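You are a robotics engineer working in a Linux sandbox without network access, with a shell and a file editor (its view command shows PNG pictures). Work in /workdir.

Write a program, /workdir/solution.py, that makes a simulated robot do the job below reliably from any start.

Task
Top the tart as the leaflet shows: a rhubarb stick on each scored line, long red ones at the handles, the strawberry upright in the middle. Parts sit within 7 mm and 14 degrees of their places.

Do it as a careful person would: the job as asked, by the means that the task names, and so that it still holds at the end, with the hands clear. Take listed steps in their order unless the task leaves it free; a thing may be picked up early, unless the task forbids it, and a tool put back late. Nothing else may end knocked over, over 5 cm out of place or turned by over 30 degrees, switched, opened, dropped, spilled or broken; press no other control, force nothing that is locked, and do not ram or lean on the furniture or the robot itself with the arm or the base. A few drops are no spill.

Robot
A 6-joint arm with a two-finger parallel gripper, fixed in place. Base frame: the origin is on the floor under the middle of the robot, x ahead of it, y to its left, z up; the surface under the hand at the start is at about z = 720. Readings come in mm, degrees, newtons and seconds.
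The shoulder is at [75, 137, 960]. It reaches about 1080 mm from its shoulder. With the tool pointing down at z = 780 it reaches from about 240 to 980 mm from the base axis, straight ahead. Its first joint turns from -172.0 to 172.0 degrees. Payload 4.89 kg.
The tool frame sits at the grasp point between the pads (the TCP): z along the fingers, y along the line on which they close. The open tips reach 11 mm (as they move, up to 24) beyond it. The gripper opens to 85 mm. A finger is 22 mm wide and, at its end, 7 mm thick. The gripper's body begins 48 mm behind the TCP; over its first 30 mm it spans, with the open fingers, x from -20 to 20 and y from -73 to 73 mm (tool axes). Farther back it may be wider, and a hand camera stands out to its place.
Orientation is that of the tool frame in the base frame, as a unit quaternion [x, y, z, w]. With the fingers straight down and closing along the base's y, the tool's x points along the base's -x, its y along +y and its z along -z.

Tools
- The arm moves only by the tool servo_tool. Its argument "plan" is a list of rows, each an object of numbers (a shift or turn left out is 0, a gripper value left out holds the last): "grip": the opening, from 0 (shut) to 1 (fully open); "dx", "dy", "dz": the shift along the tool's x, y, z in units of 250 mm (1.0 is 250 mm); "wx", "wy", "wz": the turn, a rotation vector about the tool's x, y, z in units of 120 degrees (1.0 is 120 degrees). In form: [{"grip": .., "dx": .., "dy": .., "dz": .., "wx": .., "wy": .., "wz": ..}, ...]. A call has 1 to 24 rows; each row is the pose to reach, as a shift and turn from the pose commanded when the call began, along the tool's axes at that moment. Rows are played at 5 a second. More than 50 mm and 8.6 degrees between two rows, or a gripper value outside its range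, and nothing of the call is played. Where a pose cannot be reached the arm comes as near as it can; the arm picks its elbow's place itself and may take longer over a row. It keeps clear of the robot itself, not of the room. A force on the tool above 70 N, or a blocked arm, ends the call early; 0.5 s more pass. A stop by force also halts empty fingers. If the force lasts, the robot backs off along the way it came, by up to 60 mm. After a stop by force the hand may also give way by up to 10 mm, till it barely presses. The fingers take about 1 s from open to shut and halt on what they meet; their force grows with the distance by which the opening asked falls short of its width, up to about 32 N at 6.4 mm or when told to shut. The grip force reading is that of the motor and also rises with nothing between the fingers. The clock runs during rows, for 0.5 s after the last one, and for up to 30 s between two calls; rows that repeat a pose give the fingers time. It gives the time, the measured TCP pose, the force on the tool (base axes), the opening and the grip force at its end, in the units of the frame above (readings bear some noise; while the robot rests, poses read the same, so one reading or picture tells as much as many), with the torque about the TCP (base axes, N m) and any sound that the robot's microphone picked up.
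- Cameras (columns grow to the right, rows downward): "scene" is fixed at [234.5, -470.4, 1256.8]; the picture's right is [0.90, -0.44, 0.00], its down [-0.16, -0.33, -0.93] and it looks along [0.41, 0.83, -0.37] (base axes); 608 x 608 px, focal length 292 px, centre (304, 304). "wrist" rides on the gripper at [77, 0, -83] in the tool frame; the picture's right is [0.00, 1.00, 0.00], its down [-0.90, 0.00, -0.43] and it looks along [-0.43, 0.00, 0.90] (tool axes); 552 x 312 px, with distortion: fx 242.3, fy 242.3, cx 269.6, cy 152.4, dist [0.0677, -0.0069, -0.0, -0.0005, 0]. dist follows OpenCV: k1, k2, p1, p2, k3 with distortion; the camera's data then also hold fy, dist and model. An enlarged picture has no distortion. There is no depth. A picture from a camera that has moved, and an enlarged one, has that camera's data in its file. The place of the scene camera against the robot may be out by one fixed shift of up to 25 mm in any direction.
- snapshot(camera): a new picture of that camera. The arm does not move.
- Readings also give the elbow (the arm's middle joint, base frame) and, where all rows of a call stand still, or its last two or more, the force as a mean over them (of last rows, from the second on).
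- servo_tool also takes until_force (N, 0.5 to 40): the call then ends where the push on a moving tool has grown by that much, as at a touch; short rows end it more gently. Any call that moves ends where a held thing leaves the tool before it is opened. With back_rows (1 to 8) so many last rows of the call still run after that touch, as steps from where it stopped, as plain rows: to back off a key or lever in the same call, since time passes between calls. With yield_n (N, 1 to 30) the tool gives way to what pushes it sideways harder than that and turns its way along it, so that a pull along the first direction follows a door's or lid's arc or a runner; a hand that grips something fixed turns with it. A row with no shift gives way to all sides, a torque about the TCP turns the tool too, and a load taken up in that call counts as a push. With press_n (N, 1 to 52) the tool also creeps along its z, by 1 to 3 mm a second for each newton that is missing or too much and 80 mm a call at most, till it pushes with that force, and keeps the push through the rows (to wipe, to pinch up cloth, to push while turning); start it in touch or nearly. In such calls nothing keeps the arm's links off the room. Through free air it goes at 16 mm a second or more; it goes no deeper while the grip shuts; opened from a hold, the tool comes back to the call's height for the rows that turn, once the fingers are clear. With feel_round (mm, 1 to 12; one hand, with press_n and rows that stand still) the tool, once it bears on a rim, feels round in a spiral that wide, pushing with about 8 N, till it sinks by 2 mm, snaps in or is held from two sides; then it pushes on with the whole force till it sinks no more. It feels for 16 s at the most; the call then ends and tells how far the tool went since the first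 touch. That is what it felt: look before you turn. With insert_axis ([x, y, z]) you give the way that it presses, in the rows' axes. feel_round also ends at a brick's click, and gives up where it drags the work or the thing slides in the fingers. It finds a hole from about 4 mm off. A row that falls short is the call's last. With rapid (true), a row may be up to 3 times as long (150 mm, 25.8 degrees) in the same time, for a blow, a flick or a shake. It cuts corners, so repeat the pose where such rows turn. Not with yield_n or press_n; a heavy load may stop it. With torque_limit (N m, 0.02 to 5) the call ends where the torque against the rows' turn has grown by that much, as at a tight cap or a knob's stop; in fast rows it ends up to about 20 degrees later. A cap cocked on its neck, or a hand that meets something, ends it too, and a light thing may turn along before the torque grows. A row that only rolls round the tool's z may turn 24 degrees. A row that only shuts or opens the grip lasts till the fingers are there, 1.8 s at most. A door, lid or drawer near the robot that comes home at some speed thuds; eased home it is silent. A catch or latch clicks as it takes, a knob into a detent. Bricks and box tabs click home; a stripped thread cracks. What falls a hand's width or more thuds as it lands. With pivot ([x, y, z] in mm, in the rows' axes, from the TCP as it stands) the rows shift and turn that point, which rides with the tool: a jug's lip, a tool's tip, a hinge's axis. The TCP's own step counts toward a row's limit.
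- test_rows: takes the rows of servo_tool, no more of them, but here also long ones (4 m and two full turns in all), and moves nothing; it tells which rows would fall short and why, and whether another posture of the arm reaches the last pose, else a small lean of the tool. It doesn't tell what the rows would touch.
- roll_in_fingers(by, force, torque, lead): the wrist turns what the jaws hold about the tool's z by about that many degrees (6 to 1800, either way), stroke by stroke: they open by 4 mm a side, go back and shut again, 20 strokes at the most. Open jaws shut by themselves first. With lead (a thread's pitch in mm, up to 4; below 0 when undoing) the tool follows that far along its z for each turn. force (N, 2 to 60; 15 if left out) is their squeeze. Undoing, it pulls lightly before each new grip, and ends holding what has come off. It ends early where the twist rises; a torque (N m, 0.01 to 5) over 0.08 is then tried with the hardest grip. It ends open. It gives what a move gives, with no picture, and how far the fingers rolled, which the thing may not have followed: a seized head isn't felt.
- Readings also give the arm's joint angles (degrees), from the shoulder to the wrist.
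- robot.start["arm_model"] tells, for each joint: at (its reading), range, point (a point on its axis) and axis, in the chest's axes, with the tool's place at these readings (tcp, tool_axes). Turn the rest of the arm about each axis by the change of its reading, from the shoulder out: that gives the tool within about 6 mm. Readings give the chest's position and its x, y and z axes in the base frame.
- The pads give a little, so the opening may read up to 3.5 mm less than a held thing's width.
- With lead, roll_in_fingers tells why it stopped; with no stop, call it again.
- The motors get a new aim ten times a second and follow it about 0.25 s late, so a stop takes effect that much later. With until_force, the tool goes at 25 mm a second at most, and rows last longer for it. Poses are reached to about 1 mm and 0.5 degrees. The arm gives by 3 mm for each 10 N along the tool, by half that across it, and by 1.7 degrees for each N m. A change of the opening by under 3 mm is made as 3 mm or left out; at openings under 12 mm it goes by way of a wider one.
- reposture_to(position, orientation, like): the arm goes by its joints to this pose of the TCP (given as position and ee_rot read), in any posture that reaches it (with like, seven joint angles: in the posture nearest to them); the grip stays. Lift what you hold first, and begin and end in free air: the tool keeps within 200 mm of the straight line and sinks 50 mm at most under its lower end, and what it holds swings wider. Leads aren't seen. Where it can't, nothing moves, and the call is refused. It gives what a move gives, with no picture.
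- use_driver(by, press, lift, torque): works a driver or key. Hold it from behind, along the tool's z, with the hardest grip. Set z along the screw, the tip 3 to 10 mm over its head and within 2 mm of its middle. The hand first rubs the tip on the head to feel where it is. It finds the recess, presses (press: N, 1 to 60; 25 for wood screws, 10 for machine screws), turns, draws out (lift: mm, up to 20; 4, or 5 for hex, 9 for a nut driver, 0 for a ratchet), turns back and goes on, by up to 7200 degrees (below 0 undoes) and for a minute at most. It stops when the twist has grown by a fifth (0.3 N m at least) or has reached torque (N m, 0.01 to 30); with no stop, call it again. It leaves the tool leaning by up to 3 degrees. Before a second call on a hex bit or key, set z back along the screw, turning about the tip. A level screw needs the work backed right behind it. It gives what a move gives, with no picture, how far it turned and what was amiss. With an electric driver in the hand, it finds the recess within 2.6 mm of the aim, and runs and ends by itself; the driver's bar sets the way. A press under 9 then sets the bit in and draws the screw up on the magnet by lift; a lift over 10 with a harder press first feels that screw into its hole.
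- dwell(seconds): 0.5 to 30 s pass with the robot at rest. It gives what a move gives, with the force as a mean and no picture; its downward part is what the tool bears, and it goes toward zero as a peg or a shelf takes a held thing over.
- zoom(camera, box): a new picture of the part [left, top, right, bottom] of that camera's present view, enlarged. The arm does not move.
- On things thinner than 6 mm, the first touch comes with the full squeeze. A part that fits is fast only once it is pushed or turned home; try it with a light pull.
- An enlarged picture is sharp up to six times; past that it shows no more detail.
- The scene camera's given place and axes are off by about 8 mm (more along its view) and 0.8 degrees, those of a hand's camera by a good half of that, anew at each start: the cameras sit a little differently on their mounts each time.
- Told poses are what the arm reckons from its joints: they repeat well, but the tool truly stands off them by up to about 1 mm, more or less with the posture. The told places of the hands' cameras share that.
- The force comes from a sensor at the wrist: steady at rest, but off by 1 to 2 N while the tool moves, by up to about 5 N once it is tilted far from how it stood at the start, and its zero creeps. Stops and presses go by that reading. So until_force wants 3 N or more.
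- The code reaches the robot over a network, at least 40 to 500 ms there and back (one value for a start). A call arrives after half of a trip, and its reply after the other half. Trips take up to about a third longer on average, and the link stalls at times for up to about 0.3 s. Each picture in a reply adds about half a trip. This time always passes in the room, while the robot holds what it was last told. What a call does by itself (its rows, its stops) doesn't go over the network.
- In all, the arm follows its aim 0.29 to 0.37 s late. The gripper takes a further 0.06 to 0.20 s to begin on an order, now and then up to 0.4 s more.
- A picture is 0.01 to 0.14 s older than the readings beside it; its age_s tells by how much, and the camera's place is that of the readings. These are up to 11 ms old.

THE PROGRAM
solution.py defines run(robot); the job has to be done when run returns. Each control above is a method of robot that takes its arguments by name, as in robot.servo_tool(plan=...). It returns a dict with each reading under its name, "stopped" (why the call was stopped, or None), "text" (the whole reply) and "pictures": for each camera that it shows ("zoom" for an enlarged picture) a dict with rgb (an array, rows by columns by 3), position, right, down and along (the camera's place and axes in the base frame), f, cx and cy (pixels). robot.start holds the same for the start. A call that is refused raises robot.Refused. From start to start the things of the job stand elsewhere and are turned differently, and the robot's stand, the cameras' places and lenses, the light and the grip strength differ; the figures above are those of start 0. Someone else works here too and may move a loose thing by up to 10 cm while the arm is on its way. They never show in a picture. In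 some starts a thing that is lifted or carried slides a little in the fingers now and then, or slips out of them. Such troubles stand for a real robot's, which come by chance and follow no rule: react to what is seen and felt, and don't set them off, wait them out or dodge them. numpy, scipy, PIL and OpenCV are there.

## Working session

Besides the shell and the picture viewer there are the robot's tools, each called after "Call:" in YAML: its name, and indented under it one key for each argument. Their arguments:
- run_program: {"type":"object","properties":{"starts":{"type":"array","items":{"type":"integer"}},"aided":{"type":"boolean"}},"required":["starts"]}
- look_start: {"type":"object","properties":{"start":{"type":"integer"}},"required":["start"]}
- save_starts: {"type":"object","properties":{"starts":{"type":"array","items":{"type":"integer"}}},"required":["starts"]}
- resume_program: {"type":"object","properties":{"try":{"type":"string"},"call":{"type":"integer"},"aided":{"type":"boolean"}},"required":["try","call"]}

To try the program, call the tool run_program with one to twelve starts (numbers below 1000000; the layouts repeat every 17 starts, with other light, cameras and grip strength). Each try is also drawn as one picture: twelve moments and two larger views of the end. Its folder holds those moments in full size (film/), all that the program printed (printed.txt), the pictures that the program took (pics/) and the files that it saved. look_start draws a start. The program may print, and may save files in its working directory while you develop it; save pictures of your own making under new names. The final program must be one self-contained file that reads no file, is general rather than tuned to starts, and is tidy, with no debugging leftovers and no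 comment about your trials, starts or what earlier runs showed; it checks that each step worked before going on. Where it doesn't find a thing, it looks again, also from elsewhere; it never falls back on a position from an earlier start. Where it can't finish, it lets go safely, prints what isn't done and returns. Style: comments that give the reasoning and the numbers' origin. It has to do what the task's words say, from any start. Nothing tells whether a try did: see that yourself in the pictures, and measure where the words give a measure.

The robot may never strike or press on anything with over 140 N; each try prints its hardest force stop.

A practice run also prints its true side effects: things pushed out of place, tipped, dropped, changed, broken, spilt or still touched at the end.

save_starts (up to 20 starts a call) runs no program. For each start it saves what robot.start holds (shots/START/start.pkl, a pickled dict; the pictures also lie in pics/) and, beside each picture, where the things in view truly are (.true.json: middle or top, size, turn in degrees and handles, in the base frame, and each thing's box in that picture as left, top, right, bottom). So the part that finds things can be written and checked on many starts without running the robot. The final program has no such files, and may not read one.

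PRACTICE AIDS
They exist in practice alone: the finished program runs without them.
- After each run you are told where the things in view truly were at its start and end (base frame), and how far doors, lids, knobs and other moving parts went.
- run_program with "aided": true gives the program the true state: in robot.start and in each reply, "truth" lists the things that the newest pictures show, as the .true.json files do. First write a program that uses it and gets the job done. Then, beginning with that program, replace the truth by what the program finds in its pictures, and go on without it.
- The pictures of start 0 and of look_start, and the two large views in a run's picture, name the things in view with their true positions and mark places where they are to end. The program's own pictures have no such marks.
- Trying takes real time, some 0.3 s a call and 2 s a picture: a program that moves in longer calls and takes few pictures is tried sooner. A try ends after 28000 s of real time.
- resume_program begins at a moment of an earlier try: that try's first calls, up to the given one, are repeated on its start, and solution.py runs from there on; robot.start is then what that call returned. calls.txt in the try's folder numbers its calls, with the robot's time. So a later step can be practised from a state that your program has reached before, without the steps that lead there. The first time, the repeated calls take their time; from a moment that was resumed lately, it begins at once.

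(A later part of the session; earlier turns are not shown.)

```bash
cd /workdir && cat src/30_tart.py src/40_parts.py
```

```text
# --------------------------------------------------------------------------- the tart

FILLING_DEPTH = 22.0      # the filling's top above the table
FILLING_COLOUR = (0.16, 0.50)
CRUST_RADII, CRUST_HEIGHT = (111.0, 129.0), 12.0       # height above the filling
TEXTURE_CELL = 0.5


def masked_blur(image, mask, sigma):
    mask = mask.astype(np.float32)
    return cv2.GaussianBlur(image * mask, (0, 0), sigma) / (cv2.GaussianBlur(mask, (0, 0), sigma) + 1e-3)


def tart_candidates(view, z, centre, half):
    """Places that look like an even yellow disc with a cool-coloured ring round it, best first."""
    cell = 5
    grid = level_grid(centre, half, cell, z)
    a, b = view.sample(view.colour[0], grid), view.sample(view.colour[1], grid)
    seen = view.sample(view.clear, grid) > 0.99
    yellow = b - 0.7 * np.abs(a - FILLING_COLOUR[0])
    radius = np.linalg.norm(level_grid((0, 0), 180, cell, 0), axis=-1)

    def mean(image, area):
        kernel = area.astype(np.float32) / area.sum()
        total, share = (cv2.filter2D(np.float32(i), -1, kernel, borderType=cv2.BORDER_CONSTANT)
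                        for i in (image * seen, seen))
        return total / np.maximum(share, 0.3), share

    inside, share = mean(yellow, radius < 95)
    spread = np.sqrt(np.maximum(mean(yellow ** 2, radius < 95)[0] - inside ** 2, 0))
    around = mean(a + b, (radius > 145) & (radius < 175))[0]
    score = np.where(share > 0.5, inside - spread - 0.6 * around, -9)
    places = []
    while score.max() > 0.2 and len(places) < 3:
        places.append(grid.reshape(-1, 3)[score.argmax()])
        score[np.linalg.norm(grid - places[-1], axis=-1) < 150] = -9
    return places


def filling_texture(view, points):
    """The filling's fine pattern (bubbles, scored lines) at `points`, and where filling is seen."""
    a, b, brightness = view.colour
    filling = view.clear & (b > 0.35) & (a > -0.03) & (a < 0.33) & (b > 1.7 * a)
    filling = cv2.morphologyEx(filling.astype(np.uint8), cv2.MORPH_CLOSE, np.ones((3, 3)))
    filling = cv2.erode(filling, np.ones((5, 5)))
    seen = view.sample(filling, points) > 0.99
    brightness = view.sample(brightness, points)
    fine = masked_blur(brightness, seen, 0.8) - masked_blur(brightness, seen, 3 / TEXTURE_CELL)
    return np.clip(fine, -0.08, 0.08) * seen, seen


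def best_shift(image, patch):
    """Where `patch` fits best in the larger `image`: mm from the middle, and the correlation."""
    score = np.nan_to_num(cv2.matchTemplate(image, patch, cv2.TM_CCORR_NORMED))
    row, column = np.unravel_index(score[1:-1, 1:-1].argmax(), np.subtract(score.shape, 2))
    near = score[row:row + 3, column:column + 3]
    peak = [index + 1 + np.clip((c - a) / max(2 * (2 * b - a - c), 1e-9), -1, 1)
            for index, (a, b, c) in ((column, near[1]), (row, near[:, 1]))]
    return (peak - (np.array(score.shape[::-1]) - 1) / 2) * TEXTURE_CELL, float(near[1, 1])


def calibrate(views, centre):
    """The hand camera's mounting error and the filling's height, such that the filling's
    pattern falls on the same places in all views. Returns (fix, z, rms in mm) or None."""
    x = np.r_[np.zeros(6), centre[2]]
    for search in (50, 8):                                   # cells, for the first and the second pass
        cams = [view.corrected(x[:6]) for view in views]
        grid = level_grid(centre, 130, TEXTURE_CELL, x[6])
        maps = [filling_texture(cam, grid) for cam in cams]
        pairs = []
        for i, j in combinations(range(len(cams)), 2):
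            shift, _ = best_shift(np.pad(maps[j][0], search), maps[i][0])
            dx, dy = np.round(shift / TEXTURE_CELL).astype(int)
            here, there = [], []
            for row, column in product(range(100, 421, 40), repeat=2):
                a = np.s_[row - 30:row + 30, column - 30:column + 30]
                b = np.s_[row + dy - 40:row + dy + 40, column + dx - 40:column + dx + 40]
                if min(maps[i][1][a].mean(), maps[j][1][b].mean()) > 0.85:
                    step, score = best_shift(maps[j][0][b], maps[i][0][a])
                    if score > 0.45:
                        here.append(grid[row, column])
                        there.append(grid[row + dy, column + dx] + np.r_[step, 0])
            if here:
                pairs.append((i, j, cams[i].project(here), cams[j].project(there)))
        if len({i for pair in pairs for i in pair[:2]}) < len(views):
            return None

        def misfit(x):
            cams = [view.corrected(x[:6]) for view in views]
            gaps = [(cams[i].on_plane(a, x[6]) - cams[j].on_plane(b, x[6]))[:, :2] for i, j, a, b in pairs]
            # The mounting is known to be off by some 5 mm and half a degree at most.
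            return np.r_[np.concatenate(gaps).ravel(), x[:3] / 5, x[3:6] / 0.01]

        fit = least_squares(misfit, x, loss="soft_l1", f_scale=0.5, x_scale=[1, 1, 1, .003, .003, .003, 1])
        x = fit.x
    return x[:6], x[6], float(np.sqrt(np.mean(fit.fun[:-6] ** 2)))


def read_scored_lines(view, centre):
    """The tart's frame (origin in the middle, x towards a handle) from its twelve lines, or None."""
    grid = level_grid(centre, 140, TEXTURE_CELL, centre[2])
    texture, _ = filling_texture(view, grid)
    darkness = -cv2.GaussianBlur(texture, (0, 0), 1.0)

    def lines(angle, outer, inner):
        # All twelve lines run from 57.5 to 107.5 mm; every second one has an inner line, 21 to 53 mm.
        spokes = [(30 * k, np.arange(58, 106, 0.5), outer) for k in range(12)]
        spokes += [(30 + 60 * k, np.arange(22, 52, 0.5), inner) for k in range(6)]
        return np.concatenate([np.outer(radii, heading(angle + a)[:2]) for a, radii, use in spokes if use])

    def contrast(x, outer=True, inner=True):
        cells = (lines(x[2], outer, inner) + x[:2] + 140) / TEXTURE_CELL
        return ndimage.map_coordinates(darkness, cells.T[::-1], order=1).mean()

    trials = []
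    for angle in np.arange(0, 60, 0.75):
        patch = np.zeros((441, 441), np.float32)
        patch[tuple(np.round(lines(angle, True, True) / TEXTURE_CELL + 220).astype(int).T[::-1])] = 1
        guess = np.r_[best_shift(darkness, patch)[0], angle]
        trials.append((contrast(guess), guess))
    score, guess = max(trials, key=lambda trial: trial[0])
    x = minimize(lambda x: -contrast(x) / score, guess, method="Nelder-Mead",
                 options={"initial_simplex": guess + np.vstack([np.zeros(3), 0.4 * np.eye(3)])}).x
    if score < 1.25 * np.median([trial[0] for trial in trials]):
        return None
    middle = centre + np.r_[x[:2], 0]

    # The white handles stand out from 128 to 146 mm, a little above the filling, on a short line.
    r, w = np.meshgrid(np.r_[-141:-131:2, 133:143:2], np.arange(-18, 19, 3))
    tabs = np.stack([r, w, np.full(r.shape, 5)], -1)
    frames = [Pose(middle, turn(UP, x[2] + 30 * k)) for k in range(6)]
    return max(frames, key=lambda frame: np.percentile(view.sample(view.colour[2], frame.apply(tabs)), 20))
# --------------------------------------------------------------------------- the parts

def stick_corners(length, width):
    """A prism along x: flat underside, widest half way up, ribbed back. First the corners of
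    one end, in order, then those of the other."""
    half = [(0.94, -7.85), (1.0, -0.6), (0.81, 5.2), (0.62, 5.9), (0.39, 7.85)]
    section = half + [(0, 7.0)] + [(-y, z) for y, z in half[::-1]]
    return np.array([(end * length / 2, y * width / 2, z) for end in (1, -1) for y, z in section])


def berry_corners():
    """It stands on its cut end, tip up. The profile is (radius, height)."""
    profile = [(9, 0), (12.4, 2.6), (13.8, 6), (14.1, 9.5), (13.3, 14.5), (11.1, 20), (7.6, 26), (4.4, 28.5), (1, 29.3)]
    return np.vstack([ring(radius, z - 14.5, 24) for radius, z in profile])


CORNERS = {"strawberry": berry_corners(), "pink": stick_corners(32, 15.6),
           "red": stick_corners(50, 18.5), "green": stick_corners(50, 18.5)}
SIZE = {kind: np.ptp(corners, axis=0) for kind, corners in CORNERS.items()}


class Part:
    """A stick or the strawberry. Its frame lies in its middle, x along a stick, z up."""

    def __init__(self, kind, pose, quality=0.0):
        self.kind, self.pose, self.quality = kind, pose, quality
        self.placed = False
        self.failures = 0

    @property
    def corners(self):
        return self.pose.apply(CORNERS[self.kind])

    def surroundings(self, mm):
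        """Points that take in the part and so many mm round it."""
        return np.vstack([self.corners + offset for offset in ring(mm, 0, 8)])

    def overlaps(self, other):
        """Whether the two share so much ground that they must be the same thing."""
        if np.linalg.norm(self.pose.p - other.pose.p) > 50:
            return False
        a, b = (cv2.convexHull(np.float32(part.corners[:, :2])) for part in (self, other))
        return cv2.intersectConvexConvex(a, b)[0] > 0.3 * min(cv2.contourArea(a), cv2.contourArea(b))


def redness(view):
    # Table, boards, wood and pastry all lie near a = b / 2; pink reads 0.45, red 1.2.
    return view.colour[0] - 0.5 * view.colour[1]


def skin(view, kind):
    """Positive on the skin of that kind of part; zero about half way through its blurred edge."""
    a, b, _ = view.colour
    if kind == "green":
        return np.minimum(b - 2.2 * a - 0.62, 2 * (b - 0.38))
    return redness(view) - (0.22 if kind == "pink" else 0.33)


def silhouette(view, kind, pose):
    """The corners on the part's outline in the picture, in order: in space and as pixels."""
    corners = pose.apply(CORNERS[kind])
    pixels = view.project(corners)
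    order = cv2.convexHull(pixels.astype(np.float32), returnPoints=False).ravel()
    return corners[order], pixels[order]


def in_full_view(view, kind, pose):
    pixels = np.round(silhouette(view, kind, pose)[1]).astype(int)
    if pixels.min() < 2 or (pixels >= [view.width - 2, view.height - 2]).any():
        return False
    return view.clear[pixels[:, 1], pixels[:, 0]].mean() > 0.8


def cover(view, kind, pose):
    """The share of the part's silhouette that shows its colour."""
    inside = np.zeros((view.height, view.width), np.uint8)
    cv2.fillConvexPoly(inside, np.round(silhouette(view, kind, pose)[1]).astype(np.int32), 1)
    return ((skin(view, kind) > 0) & (inside > 0)).sum() / max(inside.sum(), 1)


def best_template(view, mask, kind, point, reach):
    """The level pose within `reach` mm of `point` whose silhouette covers most of `mask`
    and has least of it in a 3 mm band around. Returns (score, pose)."""
    scale = view.f[0] / max((point - view.position) @ view.axes[:, 2], 30)     # pixels per mm
    shrink = 1.2 / scale
    half, slack = 52, int(1.2 * reach)
    corner = view.project(point) * shrink - half
    to_window = np.float32([[shrink, 0, slack - corner[0]], [0, shrink, slack - corner[1]]])
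    window = cv2.warpAffine(mask.astype(np.float32), to_window, (2 * (half + slack),) * 2)
    best = (-1.0, None)
    for yaw in [0] if kind == "strawberry" else range(0, 180, 12):
        pose = Pose(point, turn(UP, yaw))
        inside = np.zeros((2 * half, 2 * half), np.uint8)
        outline = (silhouette(view, kind, pose)[1] * shrink - corner) * 16
        cv2.fillConvexPoly(inside, np.round(outline).astype(np.int32), 1, shift=4)
        band = cv2.dilate(inside, disc(4)) - inside
        template = np.float32(inside / max(inside.sum(), 1) - 0.7 * band / max(band.sum(), 1))
        _, score, _, place = cv2.minMaxLoc(cv2.matchTemplate(window, template, cv2.TM_CCORR))
        if score > best[0]:
            pixel = view.project(point) + (np.array(place) - slack) / shrink
            best = (score, Pose(view.on_plane(pixel, point[2]), pose.axes))
    return best


def spot_parts(view, level, known):
    """Rough poses of the parts in a picture, other than the `known` ones. `level(point)` is
    the height of what they lie on."""
    def rub_out(mask, part, margin):
        outline = np.round(np.clip(silhouette(view, part.kind, part.pose)[1], -9999, 9999)).astype(np.int32)
        scale = view.f[0] / np.linalg.norm(part.pose.p - view.position)
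        cv2.fillConvexPoly(mask, outline, 0)
        cv2.polylines(mask, [outline], True, 0, int(2 * margin * scale) + 1)

    found = []
    for kinds in (("pink", "red", "strawberry"), ("green",)):
        mask = (skin(view, kinds[0]) > 0).astype(np.uint8)
        mask = cv2.morphologyEx(mask, cv2.MORPH_CLOSE, disc(1))
        for part in known:
            rub_out(mask, part, 1.5)
        left = mask.copy()
        for _ in range(40):
            # Start from the thickest spot left, so that parts that touch are taken one by one.
            depth = cv2.distanceTransform(left, cv2.DIST_L2, 3)
            _, thickest, _, pixel = cv2.minMaxLoc(depth)
            if thickest < 2.5:
                break
            point = view.on_plane(pixel, level(view.on_plane(pixel, level(view.position))) + 8)
            scale = view.f[0] / np.linalg.norm(point - view.position)
            core = np.zeros_like(mask)
            cv2.circle(core, pixel, int(thickest) + 1, 1, -1)
            trials = []
            if 3 < thickest / scale < 30:
                # Pink reads about 0.45 and red 1.2, or as little as 0.6 where it gleams.
                darkness = np.clip((np.percentile(redness(view)[core > 0], 70) - 0.55) / 0.35, 0, 1)
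                for kind in kinds:
                    centre = view.on_plane(pixel, point[2] - 8 + SIZE[kind][2] / 2)
                    score, pose = best_template(view, mask, kind, centre, SIZE[kind][0] / 2 - 4)
                    wrong_shade = {"green": 0, "pink": darkness}.get(kind, 1 - darkness)
                    trials.append(Part(kind, pose, score - 0.2 * wrong_shade))
            part = max(trials, key=lambda trial: trial.quality, default=None)
            left[core > 0] = 0
            if part and part.quality > 0.45:
                rub_out(left, part, 2.5)
                twin = any(np.linalg.norm(other.pose.p - part.pose.p) < 10 for other in found)
                if not twin and in_full_view(view, part.kind, part.pose):
                    found.append(part)
    return found


def skin_outline(view, kind, pose):
    """Points all round the skin as the camera sees it, the outward normal at each, and which of
    them lie on a stick's ends. A cut end is pale, so the skin stops at its near edge."""
    if kind == "strawberry":
        hull = silhouette(view, kind, pose)[0]
        runs = [(np.vstack([hull, hull[:1]]), 100, False)]
    else:
        eye = pose.inverse().apply(view.position)[1:]
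        section = CORNERS[kind][:len(CORNERS[kind]) // 2]
        rays = section[:, 1:] - eye
        angles = np.arctan2(rays @ [-eye[1], eye[0]], -rays @ eye)
        first, count = angles.argmin(), (angles.argmax() - angles.argmin()) % len(section) + 1
        near = np.roll(section, -first, 0)[:count]
        one, other = pose.apply(near), pose.apply(near[::-1] * [-1, 1, 1])
        runs = [(one, 22, True), ([one[-1], other[0]], 28, False), (other, 22, True), ([other[-1], one[0]], 28, False)]
    points, edges, at_end = [], [], []
    for corners, count, is_end in runs:
        steps = np.diff(corners, axis=0)
        lengths = np.r_[0, np.cumsum(np.linalg.norm(np.diff(view.project(corners), axis=0), axis=1) + 1e-6)]
        where = np.interp((np.arange(count) + 0.5) / count * lengths[-1], lengths, np.arange(len(lengths)))
        index = where.astype(int)
        points.append(np.asarray(corners)[index] + steps[index] * (where % 1)[:, None])
        edges.append(steps[index])
        at_end += [is_end] * count
    points = np.vstack(points)
    normals = np.cross(np.vstack(edges), points - view.position)
    normals /= np.linalg.norm(normals, axis=1, keepdims=True)
    return points, normals * np.sign(np.sum(normals * (points - points.mean(0)))), np.array(at_end)


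def outline_gaps(view, kind, pose, reach, ends_only=False):
    """Points of the model's outline, their normals, and how far along these (within `reach` mm)
    the skin ends in the picture; NaN where it doesn't."""
    points, normals, at_end = skin_outline(view, kind, pose)
    steps = np.linspace(-reach, reach, 41)
    profile = view.sample(closed_skin(view, kind), points[:, None] + normals[:, None] * steps[:, None])
    # A cut face that shows is tinted almost like skin.
    along = (np.vstack([points, view.position]) - pose.p) @ pose.axes[:, 0]
    profile[at_end & (along[:-1] * along[-1] > along[:-1] ** 2)] -= 0.15
    inner, outer = profile[:, :-1], profile[:, 1:]
    places = steps[:-1] + (steps[1] - steps[0]) * inner / np.maximum(inner - outer, 1e-6)
    places = np.where((inner > 0) & (outer < 0), places, np.inf)
    gaps = np.take_along_axis(places, np.abs(places).argmin(1)[:, None], 1)[:, 0]
    used = at_end if ends_only and at_end.any() else slice(None)
    return points[used], normals[used], np.where(np.isfinite(gaps), gaps, np.nan)[used]


@lru_cache(maxsize=8)
def closed_skin(view, kind):
    """Highlights and seeds leave holes in the skin, whose edges would draw the outline in."""
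    image = skin(view, kind)
    if kind == "strawberry":
        whole = ndimage.binary_fill_holes(image > 0)
    else:
        whole = cv2.morphologyEx((image > 0).astype(np.uint8), cv2.MORPH_CLOSE, disc(2)) > 0
    return np.where(whole & (image <= 0), np.float32(0.05), image)


FREE, FLAT = (20, 20, 20, 40, 40, 40), (20, 20, 0.03, 0.03, 0.03, 40)


def fit_outline(views, kind, start, leeway, frame=np.eye(3), ends_only=False):
    """Moves the part's model until its outline lies on the skin's edge in all views.

    `leeway` is how far it may be off `start`: mm along and degrees about the axes of `frame`.
    Returns the share of the outline that fits, and the pose."""
    prior = np.kron(np.eye(2), frame.T) / np.r_[leeway[:3], np.radians(leeway[3:])][:, None]
    pose = start
    for reach in (8, 7, 5, 5, 3.5, 3.5, 2.5, 2.5, 2, 1.5, 1.5, 1.5):
        off = np.r_[pose.p - start.p, Rotation.from_matrix(pose.axes @ start.axes.T).as_rotvec()]
        rows, wanted = [prior], [-prior @ off]
        for view in views:
            points, normals, gaps = outline_gaps(view, kind, pose, reach, ends_only)
            seen = np.isfinite(gaps)
            weight = 1 / np.hypot(1, gaps[seen] / (0.25 * reach))
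            rows.append(weight[:, None] * np.hstack([normals, np.cross(points - pose.p, normals)])[seen])
            wanted.append(weight * gaps[seen])
        step = np.linalg.lstsq(np.vstack(rows), np.concatenate(wanted), rcond=None)[0]
        pose = Pose(pose.p + step[:3], Rotation.from_rotvec(step[3:]).as_matrix() @ pose.axes)
    gaps = np.concatenate([outline_gaps(view, kind, pose, 1.5, ends_only)[2] for view in views])
    width = 0.8 if kind == "strawberry" else 0.5         # its rim gleams
    return float(np.nansum(np.exp(-0.5 * (gaps / width) ** 2)) / len(gaps)), pose


def resting(kind, axes, ground):
    """The pose of a part with these axes that lies on the point `ground`."""
    return Pose(ground - (CORNERS[kind] @ axes.T)[:, 2].min() * UP, axes)
```

```bash
cd /workdir && cat src/50_world.py src/60_plan.py
```

```text
# --------------------------------------------------------------------------- the table and what stands on it

NOMINAL_TABLE = 720.0     # measured anew once the tart is in view
CELL = 2.0                # of the height map
MAP_HALF = 800.0
BOARD_HEIGHT = 8.0
CLUTTER_HEIGHT = 260.0    # taken for whatever no picture sees past; the leaflet, the tallest thing, is 230
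WALL = 5000.0


def table_pixels(view):
    """The table is the only large thing that is bluer than grey."""
    a, b, _ = view.colour
    return view.clear & (a + b < 0.02) & (b < 0.14)


def board_pixels(view):
    a, b, _ = view.colour
    return view.clear & (a + b >= 0.02) & (np.abs(a - 0.06) < 0.11) & (b < 0.27)


def convex(points, shape):
    mask = np.zeros(shape, np.uint8)
    cv2.fillConvexPoly(mask, np.round(cv2.convexHull(np.float32(points)) * 16).astype(np.int32), 1, shift=4)
    return mask > 0


def grown(mask, mm):
    """A map's mask with its edge moved out by `mm`, or in if that is negative."""
    change = cv2.dilate if mm > 0 else cv2.erode
    return change(mask.astype(np.uint8), disc(abs(mm) / CELL)) > 0


def opened(mask, mm):
    return grown(grown(mask, -mm), mm)


class World:
    """A height map of the work place, made from survey pictures, and the list of parts.

    The room is convex, so no wall can stand within the hull of the table top and the places
    where the robot has been; everything beyond that hull counts as wall."""

    def __init__(self, views, tart, open_air, with_parts=True):
        self.tart = tart
        self.table_z = tart.p[2] - FILLING_DEPTH
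        self.origin = tart.p[:2] - MAP_HALF
        self.grid = level_grid(tart.p, MAP_HALF, CELL, self.table_z)
        self.shape = self.grid.shape[:2]
        in_tart_frame = tart.inverse().apply(self.grid)
        self.radius = np.linalg.norm(in_tart_frame[..., :2], axis=-1)
        dish = self.radius < CRUST_RADII[1] + 2
        handles = (np.abs(in_tart_frame[..., 0]) < 147) & (np.abs(in_tart_frame[..., 1]) < 29)

        blue = self._find_table(views, dish, open_air.mean(0))
        white = self._find_boards(views)
        self.floor = np.float32(self.table_z + BOARD_HEIGHT * self.boards)
        self.floor[handles] = tart.p[2] + 9
        self.floor[dish] = tart.p[2] + CRUST_HEIGHT * (self.radius[dish] > CRUST_RADII[0])
        self.near_edge = ~grown(self.table, -30)
        self.near_table = grown(self.table, 20) & (self.radius < 620)
        self.known = grown(np.any(blue, 0) & self.table, 2) | self.boards | grown(dish | handles, 12)

        self.parts = []
        for view in views if with_parts else ():
            self.merge(self.spot(view))
        footprints = np.zeros(self.shape, bool)
        for part in self.parts:
            footprints |= convex(self.cells(part.corners), self.shape)
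        self.known |= grown(footprints, 12)       # with their shadows

        # Whatever else is on the table is no taller than the lowest line of sight that passes over it.
        self.clutter = np.float32(CLUTTER_HEIGHT * opened(self.table & ~self.known, 4))
        for view, b, w in zip(views, blue, white):
            floor_seen = grown(b & self.table | w, -2).astype(np.uint8)
            for height in np.arange(12, CLUTTER_HEIGHT, 4):
                shrink = 1 - height / (view.position[2] - self.table_z)
                if shrink > 0.1:
                    to_height = np.c_[np.eye(2) * shrink, self.cells(view.position) * (1 - shrink)]
                    passes = cv2.warpAffine(floor_seen, to_height, self.shape[::-1], flags=cv2.INTER_NEAREST) > 0
                    self.clutter[passes] = np.minimum(self.clutter[passes], height)

        # The skirting keeps the table's edge 17 mm off a wall.
        table_cells = cv2.convexHull(cv2.findNonZero((grown(self.table, 14) | grown(footprints, 2)).astype(np.uint8)))[:, 0]
        room = convex(np.vstack([table_cells, self.cells(open_air)]), self.shape)
        fixed = np.where(self.clutter > 0, self.table_z + self.clutter, 0)
        self.fixed = np.float32(np.where(room, fixed, WALL))
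        self._fixed_with_margins = [cv2.dilate(self.fixed, disc(mm / CELL)) + up for mm, up in ((2, 2), (10, 8), (24, 20))]

    def _find_table(self, views, dish, robot):
        """Sets self.table, the hull of the top, and returns the bare top that each view sees."""
        blue = [view.sample(table_pixels(view), self.grid) > 0.5 for view in views]
        looked = np.sum([view.sample(view.clear, self.grid) > 0.5 for view in views], 0)
        agreed = opened(np.sum(blue, 0) > 0.55 * looked, 4)
        _, pieces = cv2.connectedComponents((grown(agreed, 8) | dish).astype(np.uint8))
        top = agreed & (pieces == pieces[dish][0]) | dish
        # The room's floor mirrors the sky in places. That is cut off along the table's front
        # edge, which is the longest straight piece of the outline on the robot's side.
        edge = self.grid[top & ~grown(top, -2)] - self.tart.p
        lines = []
        for yaw in bearing(self.tart.p - robot) + np.arange(-45, 45, 0.25):
            counts, limits = np.histogram(edge @ heading(yaw), np.arange(-600, -140, 2))
            counts = counts[1:] + counts[:-1]
            lines.append((counts.max(), yaw, limits[counts.argmax()]))
        count, yaw, front = max(lines)
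        if count * CELL > 350 and len(views) > 1:
            top &= (self.grid - self.tart.p) @ heading(yaw) > front
        self.table = convex(cv2.findNonZero(top.astype(np.uint8)), self.shape)
        return blue

    def _find_boards(self, views):
        """Sets self.boards, the flat white rectangles, and returns what each view sees of them."""
        grid = self.grid + BOARD_HEIGHT * UP
        white = [view.sample(board_pixels(view), grid) > 0.5 for view in views]
        blue = [view.sample(table_pixels(view), grid) > 0.5 for view in views]
        looked = np.sum([view.sample(view.clear, grid) > 0.5 for view in views], 0)
        whiter = np.sum(white, 0) > np.maximum(0.5 * looked, np.sum(blue, 0))
        whiter = opened(whiter & grown(self.table, -4) & (self.radius > 135), 10)
        self.boards = np.zeros(self.shape, bool)
        for outline in cv2.findContours(whiter.astype(np.uint8), cv2.RETR_EXTERNAL, cv2.CHAIN_APPROX_NONE)[0]:
            rectangle = cv2.minAreaRect(outline)
            area = convex(cv2.boxPoints(rectangle), self.shape)
            if min(rectangle[1]) * CELL > 120 and whiter[area].mean() > 0.72:
                self.boards |= area
        return [w & self.boards for w in white]

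    def facing(self, roughly):
        """The bearing across the table, square to its edges, that is nearest to `roughly`."""
        outline = cv2.convexHull(cv2.findNonZero((self.boards if self.boards.any() else self.table).astype(np.uint8)))
        return roughly + wrap(cv2.minAreaRect(outline)[2] - roughly, 90)

    def cells(self, points):
        return (np.asarray(points)[..., :2] - self.origin) / CELL

    def read(self, image, points):
        """A map's values under these points."""
        cells = np.clip(self.cells(points) + 0.5, 0, self.shape[0] - 1).astype(int)
        return image[cells[..., 1], cells[..., 0]]

    def level(self, point):
        return float(self.read(self.floor, point))

    def spot(self, view):
        """The parts in a picture. Printed ones and other red things have no table, board or filling round them."""
        rows, columns = np.mgrid[:view.height, :view.width]
        under = view.on_plane(np.stack([columns, rows], -1), self.table_z + BOARD_HEIGHT)
        ground = (table_pixels(view) | board_pixels(view) & self.read(self.boards, under)
                  | self.read(self.radius < 140, under))
        others = (skin(view, "pink") > 0) | (skin(view, "green") > 0) | ~view.clear
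        parts = []
        for part in spot_parts(view, self.level, [part for part in self.parts if part.placed]):
            around = part.pose.p + ring(SIZE[part.kind][0] / 2 + 10, 0, 36)[None]
            share = view.sample(ground & ~others, around).sum() / max(view.sample(~others, around).sum(), 1)
            if share > 0.35 and self.read(self.near_table, part.pose.p):
                parts.append(part)
        return parts

    def merge(self, spotted):
        """Adds parts to the list. Of two that lie on the same spot, the better fit stays."""
        for new in spotted:
            rivals = [old for old in self.parts if old.overlaps(new)]
            if all(old.quality < new.quality for old in rivals):
                self.parts = [old for old in self.parts if old not in rivals] + [new]

    def observe(self, view):
        """Brings the list of loose parts up to date with a newer picture."""
        spotted = self.spot(view)
        for old in [part for part in self.parts if not part.placed]:
            same = [new for new in spotted if old.overlaps(new) and (old.kind == "green") == (new.kind == "green")]
            if same:
                new = max(same, key=lambda part: part.quality)
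                spotted.remove(new)
                if new.quality > min(old.quality - 0.1, 0.7):
                    old.kind, old.pose, old.quality = new.kind, new.pose, new.quality
            elif in_full_view(view, old.kind, old.pose) and cover(view, old.kind, old.pose) < 0.4:
                self.parts.remove(old)
        self.parts += [new for new in spotted if not any(old.overlaps(new) for old in self.parts)]

    def free_spots(self, without, count=3):
        """Places on a board or the table with level, empty ground round them, far from anything tall."""
        heights = self.obstacles(without)[0]
        level = cv2.morphologyEx(heights, cv2.MORPH_GRADIENT, disc(1)) == 0
        free = level & self.table & self.known & (self.radius > 150) & (heights < self.table_z + BOARD_HEIGHT + 2)
        room, headroom = (CELL * cv2.distanceTransform(mask.astype(np.uint8), cv2.DIST_L2, 5) for mask in (free, self.fixed == 0))
        score = np.where(room > 30, np.minimum(room, 48) + 0.15 * np.minimum(headroom, 160) - 0.03 * self.radius, -np.inf)
        spots = []
        while len(spots) < count and np.isfinite(score.max()):
            spot = self.grid.reshape(-1, 3)[score.argmax()]
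            spots.append(np.r_[spot[:2], self.level(spot)])
            score[np.linalg.norm(self.grid - spot, axis=-1) < 90] = -np.inf
        return spots

    def ground(self, without):
        """The height map of the table, the boards, the tart and all parts but one."""
        heights = self.floor.copy()
        for part in self.parts:
            if part is not without:
                footprint = convex(self.cells(part.corners), self.shape)
                heights[footprint] = np.maximum(heights[footprint], part.corners[:, 2].max())
        return heights

    def obstacles(self, without=None):
        """Three height maps of all but one part, with ever wider margins."""
        ground = self.ground(without)
        return [np.maximum(fixed, cv2.dilate(ground, disc(mm / CELL)) + up)
                for fixed, (mm, up) in zip(self._fixed_with_margins, ((0, 0.8), (4, 0.8), (12, 10)))]

    def fit(self, part, views):
        """How well the part fits its close pictures, and in what pose.

        On even ground it can only lie flat, and most lie right way up, so other poses have to
        fit clearly better. One picture can't tell a tilt from a change of place."""
        kind, ground = part.kind, self.ground(part)
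        levels = {self.level(part.pose.p), *self.read(self.floor, part.corners)}
        upright = turn(UP, bearing(part.pose.axes[:, 0]))

        def flat(axes, level):
            start = resting(kind, axes, np.r_[part.pose.p[:2], level])
            sight = views[0].position - part.pose.p            # stay on the line of sight
            start.p[:2] += sight[:2] * (start.p[2] - part.pose.p[2]) / sight[2]
            return fit_outline(views, kind, start, FLAT)

        trials = [(0.05, *flat(upright, level)) for level in levels]
        if max(score for _, score, _ in trials) < 0.88:
            if kind == "strawberry":
                lying = [turn(heading(yaw), 108) for yaw in range(0, 360, 60)]
            else:
                lying = [upright @ turn(X_AXIS, roll) for roll in (90, 180, 270)]
                lying += [turn(UP, yaw) @ turn(Y_AXIS, 90) for yaw in (0, 90, 180, 270)]
            trials += [(0.02, *flat(axes, level)) for axes in lying for level in levels]
            if len(views) > 1 and (kind == "strawberry" or np.ptp(self.read(ground, part.surroundings(5))) > 3):
                nearest = max(trials, key=lambda trial: trial[1])[2]
                _, free = fit_outline(views, kind, nearest, FREE)
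                starts = [free.axes @ turn(X_AXIS, roll) for roll in range(0, 360, 30)]
                starts += [upright @ turn(Y_AXIS, pitch) for pitch in (-40, -20, 20, 40)]
                trials += [(-0.02, *fit_outline(views, kind, Pose(free.p, axes), FREE)) for axes in starts]

        # It can neither be sunk into the ground nor float above it.
        lowest, highest = cv2.erode(ground, disc(2)), cv2.dilate(ground, disc(2))

        def merit(trial):
            favour, score, pose = trial
            points = pose.apply(np.vstack([CORNERS[kind] * [share, 1, 1] for share in (1, 0.7, 0.4, 0.1)]))
            astray = max((self.read(lowest, points) - points[:, 2]).max(), (points[:, 2] - self.read(highest, points)).min())
            return score + favour - 0.04 * np.clip(astray - 1.5, 0, 8)

        trials.sort(key=merit, reverse=True)
        log('    trials', [(round(merit(t), 2), _desc(t[2])[-12:]) for t in _distinct(trials)[:3]])
        return trials[0][1:]
# --------------------------------------------------------------------------- planning

BERRY_WIDTH = 27.0    # as the pads read it
STAND_OFF = 42.0      # above a grip or a place: clears the 29 mm strawberry


class Grip:
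    """One way of taking a part: the tool's pose, the width between the pads, the opening
    with which the fingers come, and the direction from which they come."""

    def __init__(self, part, tool, width, opening, down, cost):
        self.tool, self.width, self.opening, self.cost = tool, width, opening, cost
        self.above = tool.shifted(-STAND_OFF * down)
        self.in_hand = tool.inverse() * part.pose


def grips(part):
    """Grips by the sides, by the ends, or by back and underside, with the tool leaning about
    the line on which the fingers close. Deep, centred and upright ones cost least."""
    axes = part.pose.axes
    if part.kind != "strawberry":
        ways = [(sign * axes[:, i], SIZE[part.kind][i], i) for i in range(3) for sign in (1, -1)]
    elif axes[2, 2] > 0.9:
        ways = [(heading(yaw), BERRY_WIDTH, 1) for yaw in range(0, 360, 30)]
    else:
        ways = [(sign * unit(np.cross(UP, axes[:, 2])), BERRY_WIDTH, 1) for sign in (1, -1)]
    for closing, width, i in ways:
        if abs(closing[2]) > 0.6:
            continue
        down = unit(closing * closing[2] - UP)
        upright = np.column_stack([np.cross(closing, down), closing, down])
        square = np.degrees(np.arctan2(-axes[:, 2] @ upright[:, 0], -axes[:, 2] @ down))
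        # How far the tips go past the part's middle, and how far the pads sit off it sideways.
        if part.kind == "strawberry":
            depths, offsets, slacks = (11.5, 9, 6, 3), (0, -4, 4), (20, 10)
        elif i == 0:
            depths, offsets, slacks = (5.8, 3, 0.5, -2), (0, -4, 4), (12, 7)
        else:
            far = SIZE[part.kind][0] / 2 - 9
            depths, offsets, slacks = (5.8, 3.6, 1.5), (0, -far / 2, far / 2, -far, far), (12, 7)
        for pitch in {*range(-60, 61, 10), round(float(np.clip(square, -60, 60)), 1)}:
            tool = upright @ turn(Y_AXIS, pitch)
            lean = angle_between(tool[:, 2], -UP)
            for depth, offset, slack in product(depths, offsets, slacks):
                place = part.pose.p + tool @ [offset, 0, depth - tip_reach(width)]
                cost = 0.03 * lean + 0.2 * (depths[0] - depth) + 0.08 * abs(offset) + 0.15 * (slacks[0] - slack)
                yield Grip(part, Pose(place, tool), width, width + slack, down, cost)


class Plan:
    """A grip, and the pose in which the part is then set down: in its slot, or on a free spot."""

    def __init__(self, grip, goal, final, cost):
        self.grip, self.goal, self.final, self.cost = grip, goal, final, cost


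class Planner:
    """Finds grips, places and ways that keep the hand clear, with one part left out of the map."""

    def __init__(self, arm, world, part=None):
        self.arm, self.world, self.part = arm, world, part
        self.maps = world.obstacles(part)

    def room(self, pose, opening, load=None):
        """0 if the hand can't be there; 1 to 3 for the widest margin that it keeps."""
        housings, reachable = self.arm.wrist(pose)
        if not reachable:
            return 0
        points = hand_points(round(opening)) if load is None else np.vstack([hand_points(round(opening)), load])
        points = np.vstack([pose.apply(points), *(housings[:, None] + WRIST_BALL)])
        for margins, heights in enumerate(self.maps):
            if (self.world.read(heights, points) > points[:, 2]).any():
                return margins
        return 3

    def _cramp(self, tool, above, *openings):
        """The cost of working at this pose for want of room."""
        least = 3
        for pose, opening in [(tool, opening) for opening in openings] + [(above, openings[0])]:
            least = min(least, self.room(pose, opening))
            if not least:
                return np.inf
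        return 1.2 * (least == 1)

    def _roll(self, a, b):
        return 0.002 * abs(self.arm.swing_and_roll(a)[1] - self.arm.swing_and_roll(b)[1])

    def plan(self, slot):
        """The cheapest way to bring the part into `slot`, or else nearer to it: onto a free
        spot and, as far as the wrist allows, turned right way up. None if it can't be taken."""
        part, berry = self.part, self.part.kind == "strawberry"
        spots = self.world.free_spots(part)
        aims = []                                   # (cost, in its slot, poses that differ only in place and yaw)
        if slot is not None:
            yaws = range(0, 360, 30 if berry else 180)
            aims.append((0, True, [Pose(slot.p, turn(UP, yaw) @ slot.axes) for yaw in yaws]))
        for roll, cost in [(0, 8)] if berry else [(0, 8), (90, 16), (-90, 16), (180, 24)]:
            poses = [resting(part.kind, turn(UP, yaw) @ turn(X_AXIS, roll), spot)
                     for spot in spots for yaw in range(0, 360, 30)]
            aims += [(cost, False, poses)] * bool(poses)

        options = []
        for grip in grips(part):
            to_tool = grip.in_hand.inverse()
            tips = to_tool.apply(section_corners(finger_sections(grip.width)[0], 1))
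            for cost, final, poses in aims:
                lean = angle_between(poses[0].axes @ to_tool.axes[:, 2], -UP)
                lowest = (tips @ poses[0].axes.T)[:, 2].min() - (CORNERS[part.kind] @ poses[0].axes.T)[:, 2].min()
                # On the tart there is room for the fingers only at a stick's sides.
                by_the_sides = berry or abs(to_tool.axes[1, 1]) > 0.9
                if lean < (32 if final and not berry else 62) and lowest > 1 and (by_the_sides or not final):
                    options.append((grip.cost + cost + 0.04 * lean, grip, final, poses))
        options.sort(key=lambda option: option[0])

        best, at_pick = Plan(None, None, False, np.inf), {}
        for cost, grip, final, poses in options:
            if cost > best.cost - 0.05:
                break
            if grip not in at_pick:
                at_pick[grip] = self._cramp(grip.tool, grip.above, grip.opening, grip.width)
                if np.isfinite(at_pick[grip]):
                    at_pick[grip] += self._roll(self.arm.aim, grip.tool)
            cost += at_pick[grip]
            for goal in poses if cost < best.cost else ():
                tool = goal * grip.in_hand.inverse()
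                total = cost + self._roll(grip.tool, tool)
                if total < best.cost:
                    total += self._cramp(tool, tool.shifted(STAND_OFF * UP), grip.width + 7, grip.width)
                if total < best.cost:
                    best = Plan(grip, goal, final, total)
        return best if best.grip else None

    def route(self, goal, opening, load=None):
        """A way to `goal` with as much room as can be had: straight, or by poses above the two
        ends or nearer to the tart, over which the air is free. It is a list of (poses, cramped),
        or None if there is no way."""
        start, hub = self.arm.aim, self.world.tart.p + 200 * UP
        stuck = self.room(start, opening, load) == 0

        def exits(pose):
            inward = (hub - pose.p) * [1, 1, 0]
            raised = pose.shifted(35 * UP)
            aside = [[pose.shifted(inward * min(1, mm / max(np.linalg.norm(inward), 1)) + 35 * UP)] for mm in (40, 130)]
            high = pose.at_height(max(raised.p[2], self.world.table_z + CLUTTER_HEIGHT + 60))
            return [[], [raised], *aside, [raised, Pose(hub, pose.axes)], [high]]

        @lru_cache(maxsize=None)
        def leg(a, b):
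            cost, least = 0.0, 3
            for pose in self.arm.line(a, b, step=12, step_angle=4):
                room = self.room(pose, opening, load)
                if room == 0 and not (stuck and np.linalg.norm(pose.p - start.p) < 40 and pose.p[2] > start.p[2] - 15):
                    return np.inf, None
                cost += (30, 5, 0.7, 0)[room]
                least = min(least, room)
                if load is not None:                    # what slips out here could fall off the table
                    cost += 1.5 * self.world.read(self.world.near_edge, pose.apply(load.mean(0)))
            path = self.arm.line(a, b, step=(5, 5, 22, 40)[least], step_angle=(3, 3, 6, 7.5)[least])
            return cost + len(path), (path, least < 2)

        best = (np.inf, None)
        for out, back in product(exits(start), exits(goal)):
            stops = [start, *out, *back[::-1], goal]
            if sum(np.linalg.norm(a.p - b.p) / 40 + 1 for a, b in zip(stops, stops[1:])) < best[0]:
                costs, legs = zip(*(leg(a, b) for a, b in zip(stops, stops[1:])))
                if sum(costs) < best[0]:
                    best = (sum(costs), legs)
        return best[1]
```

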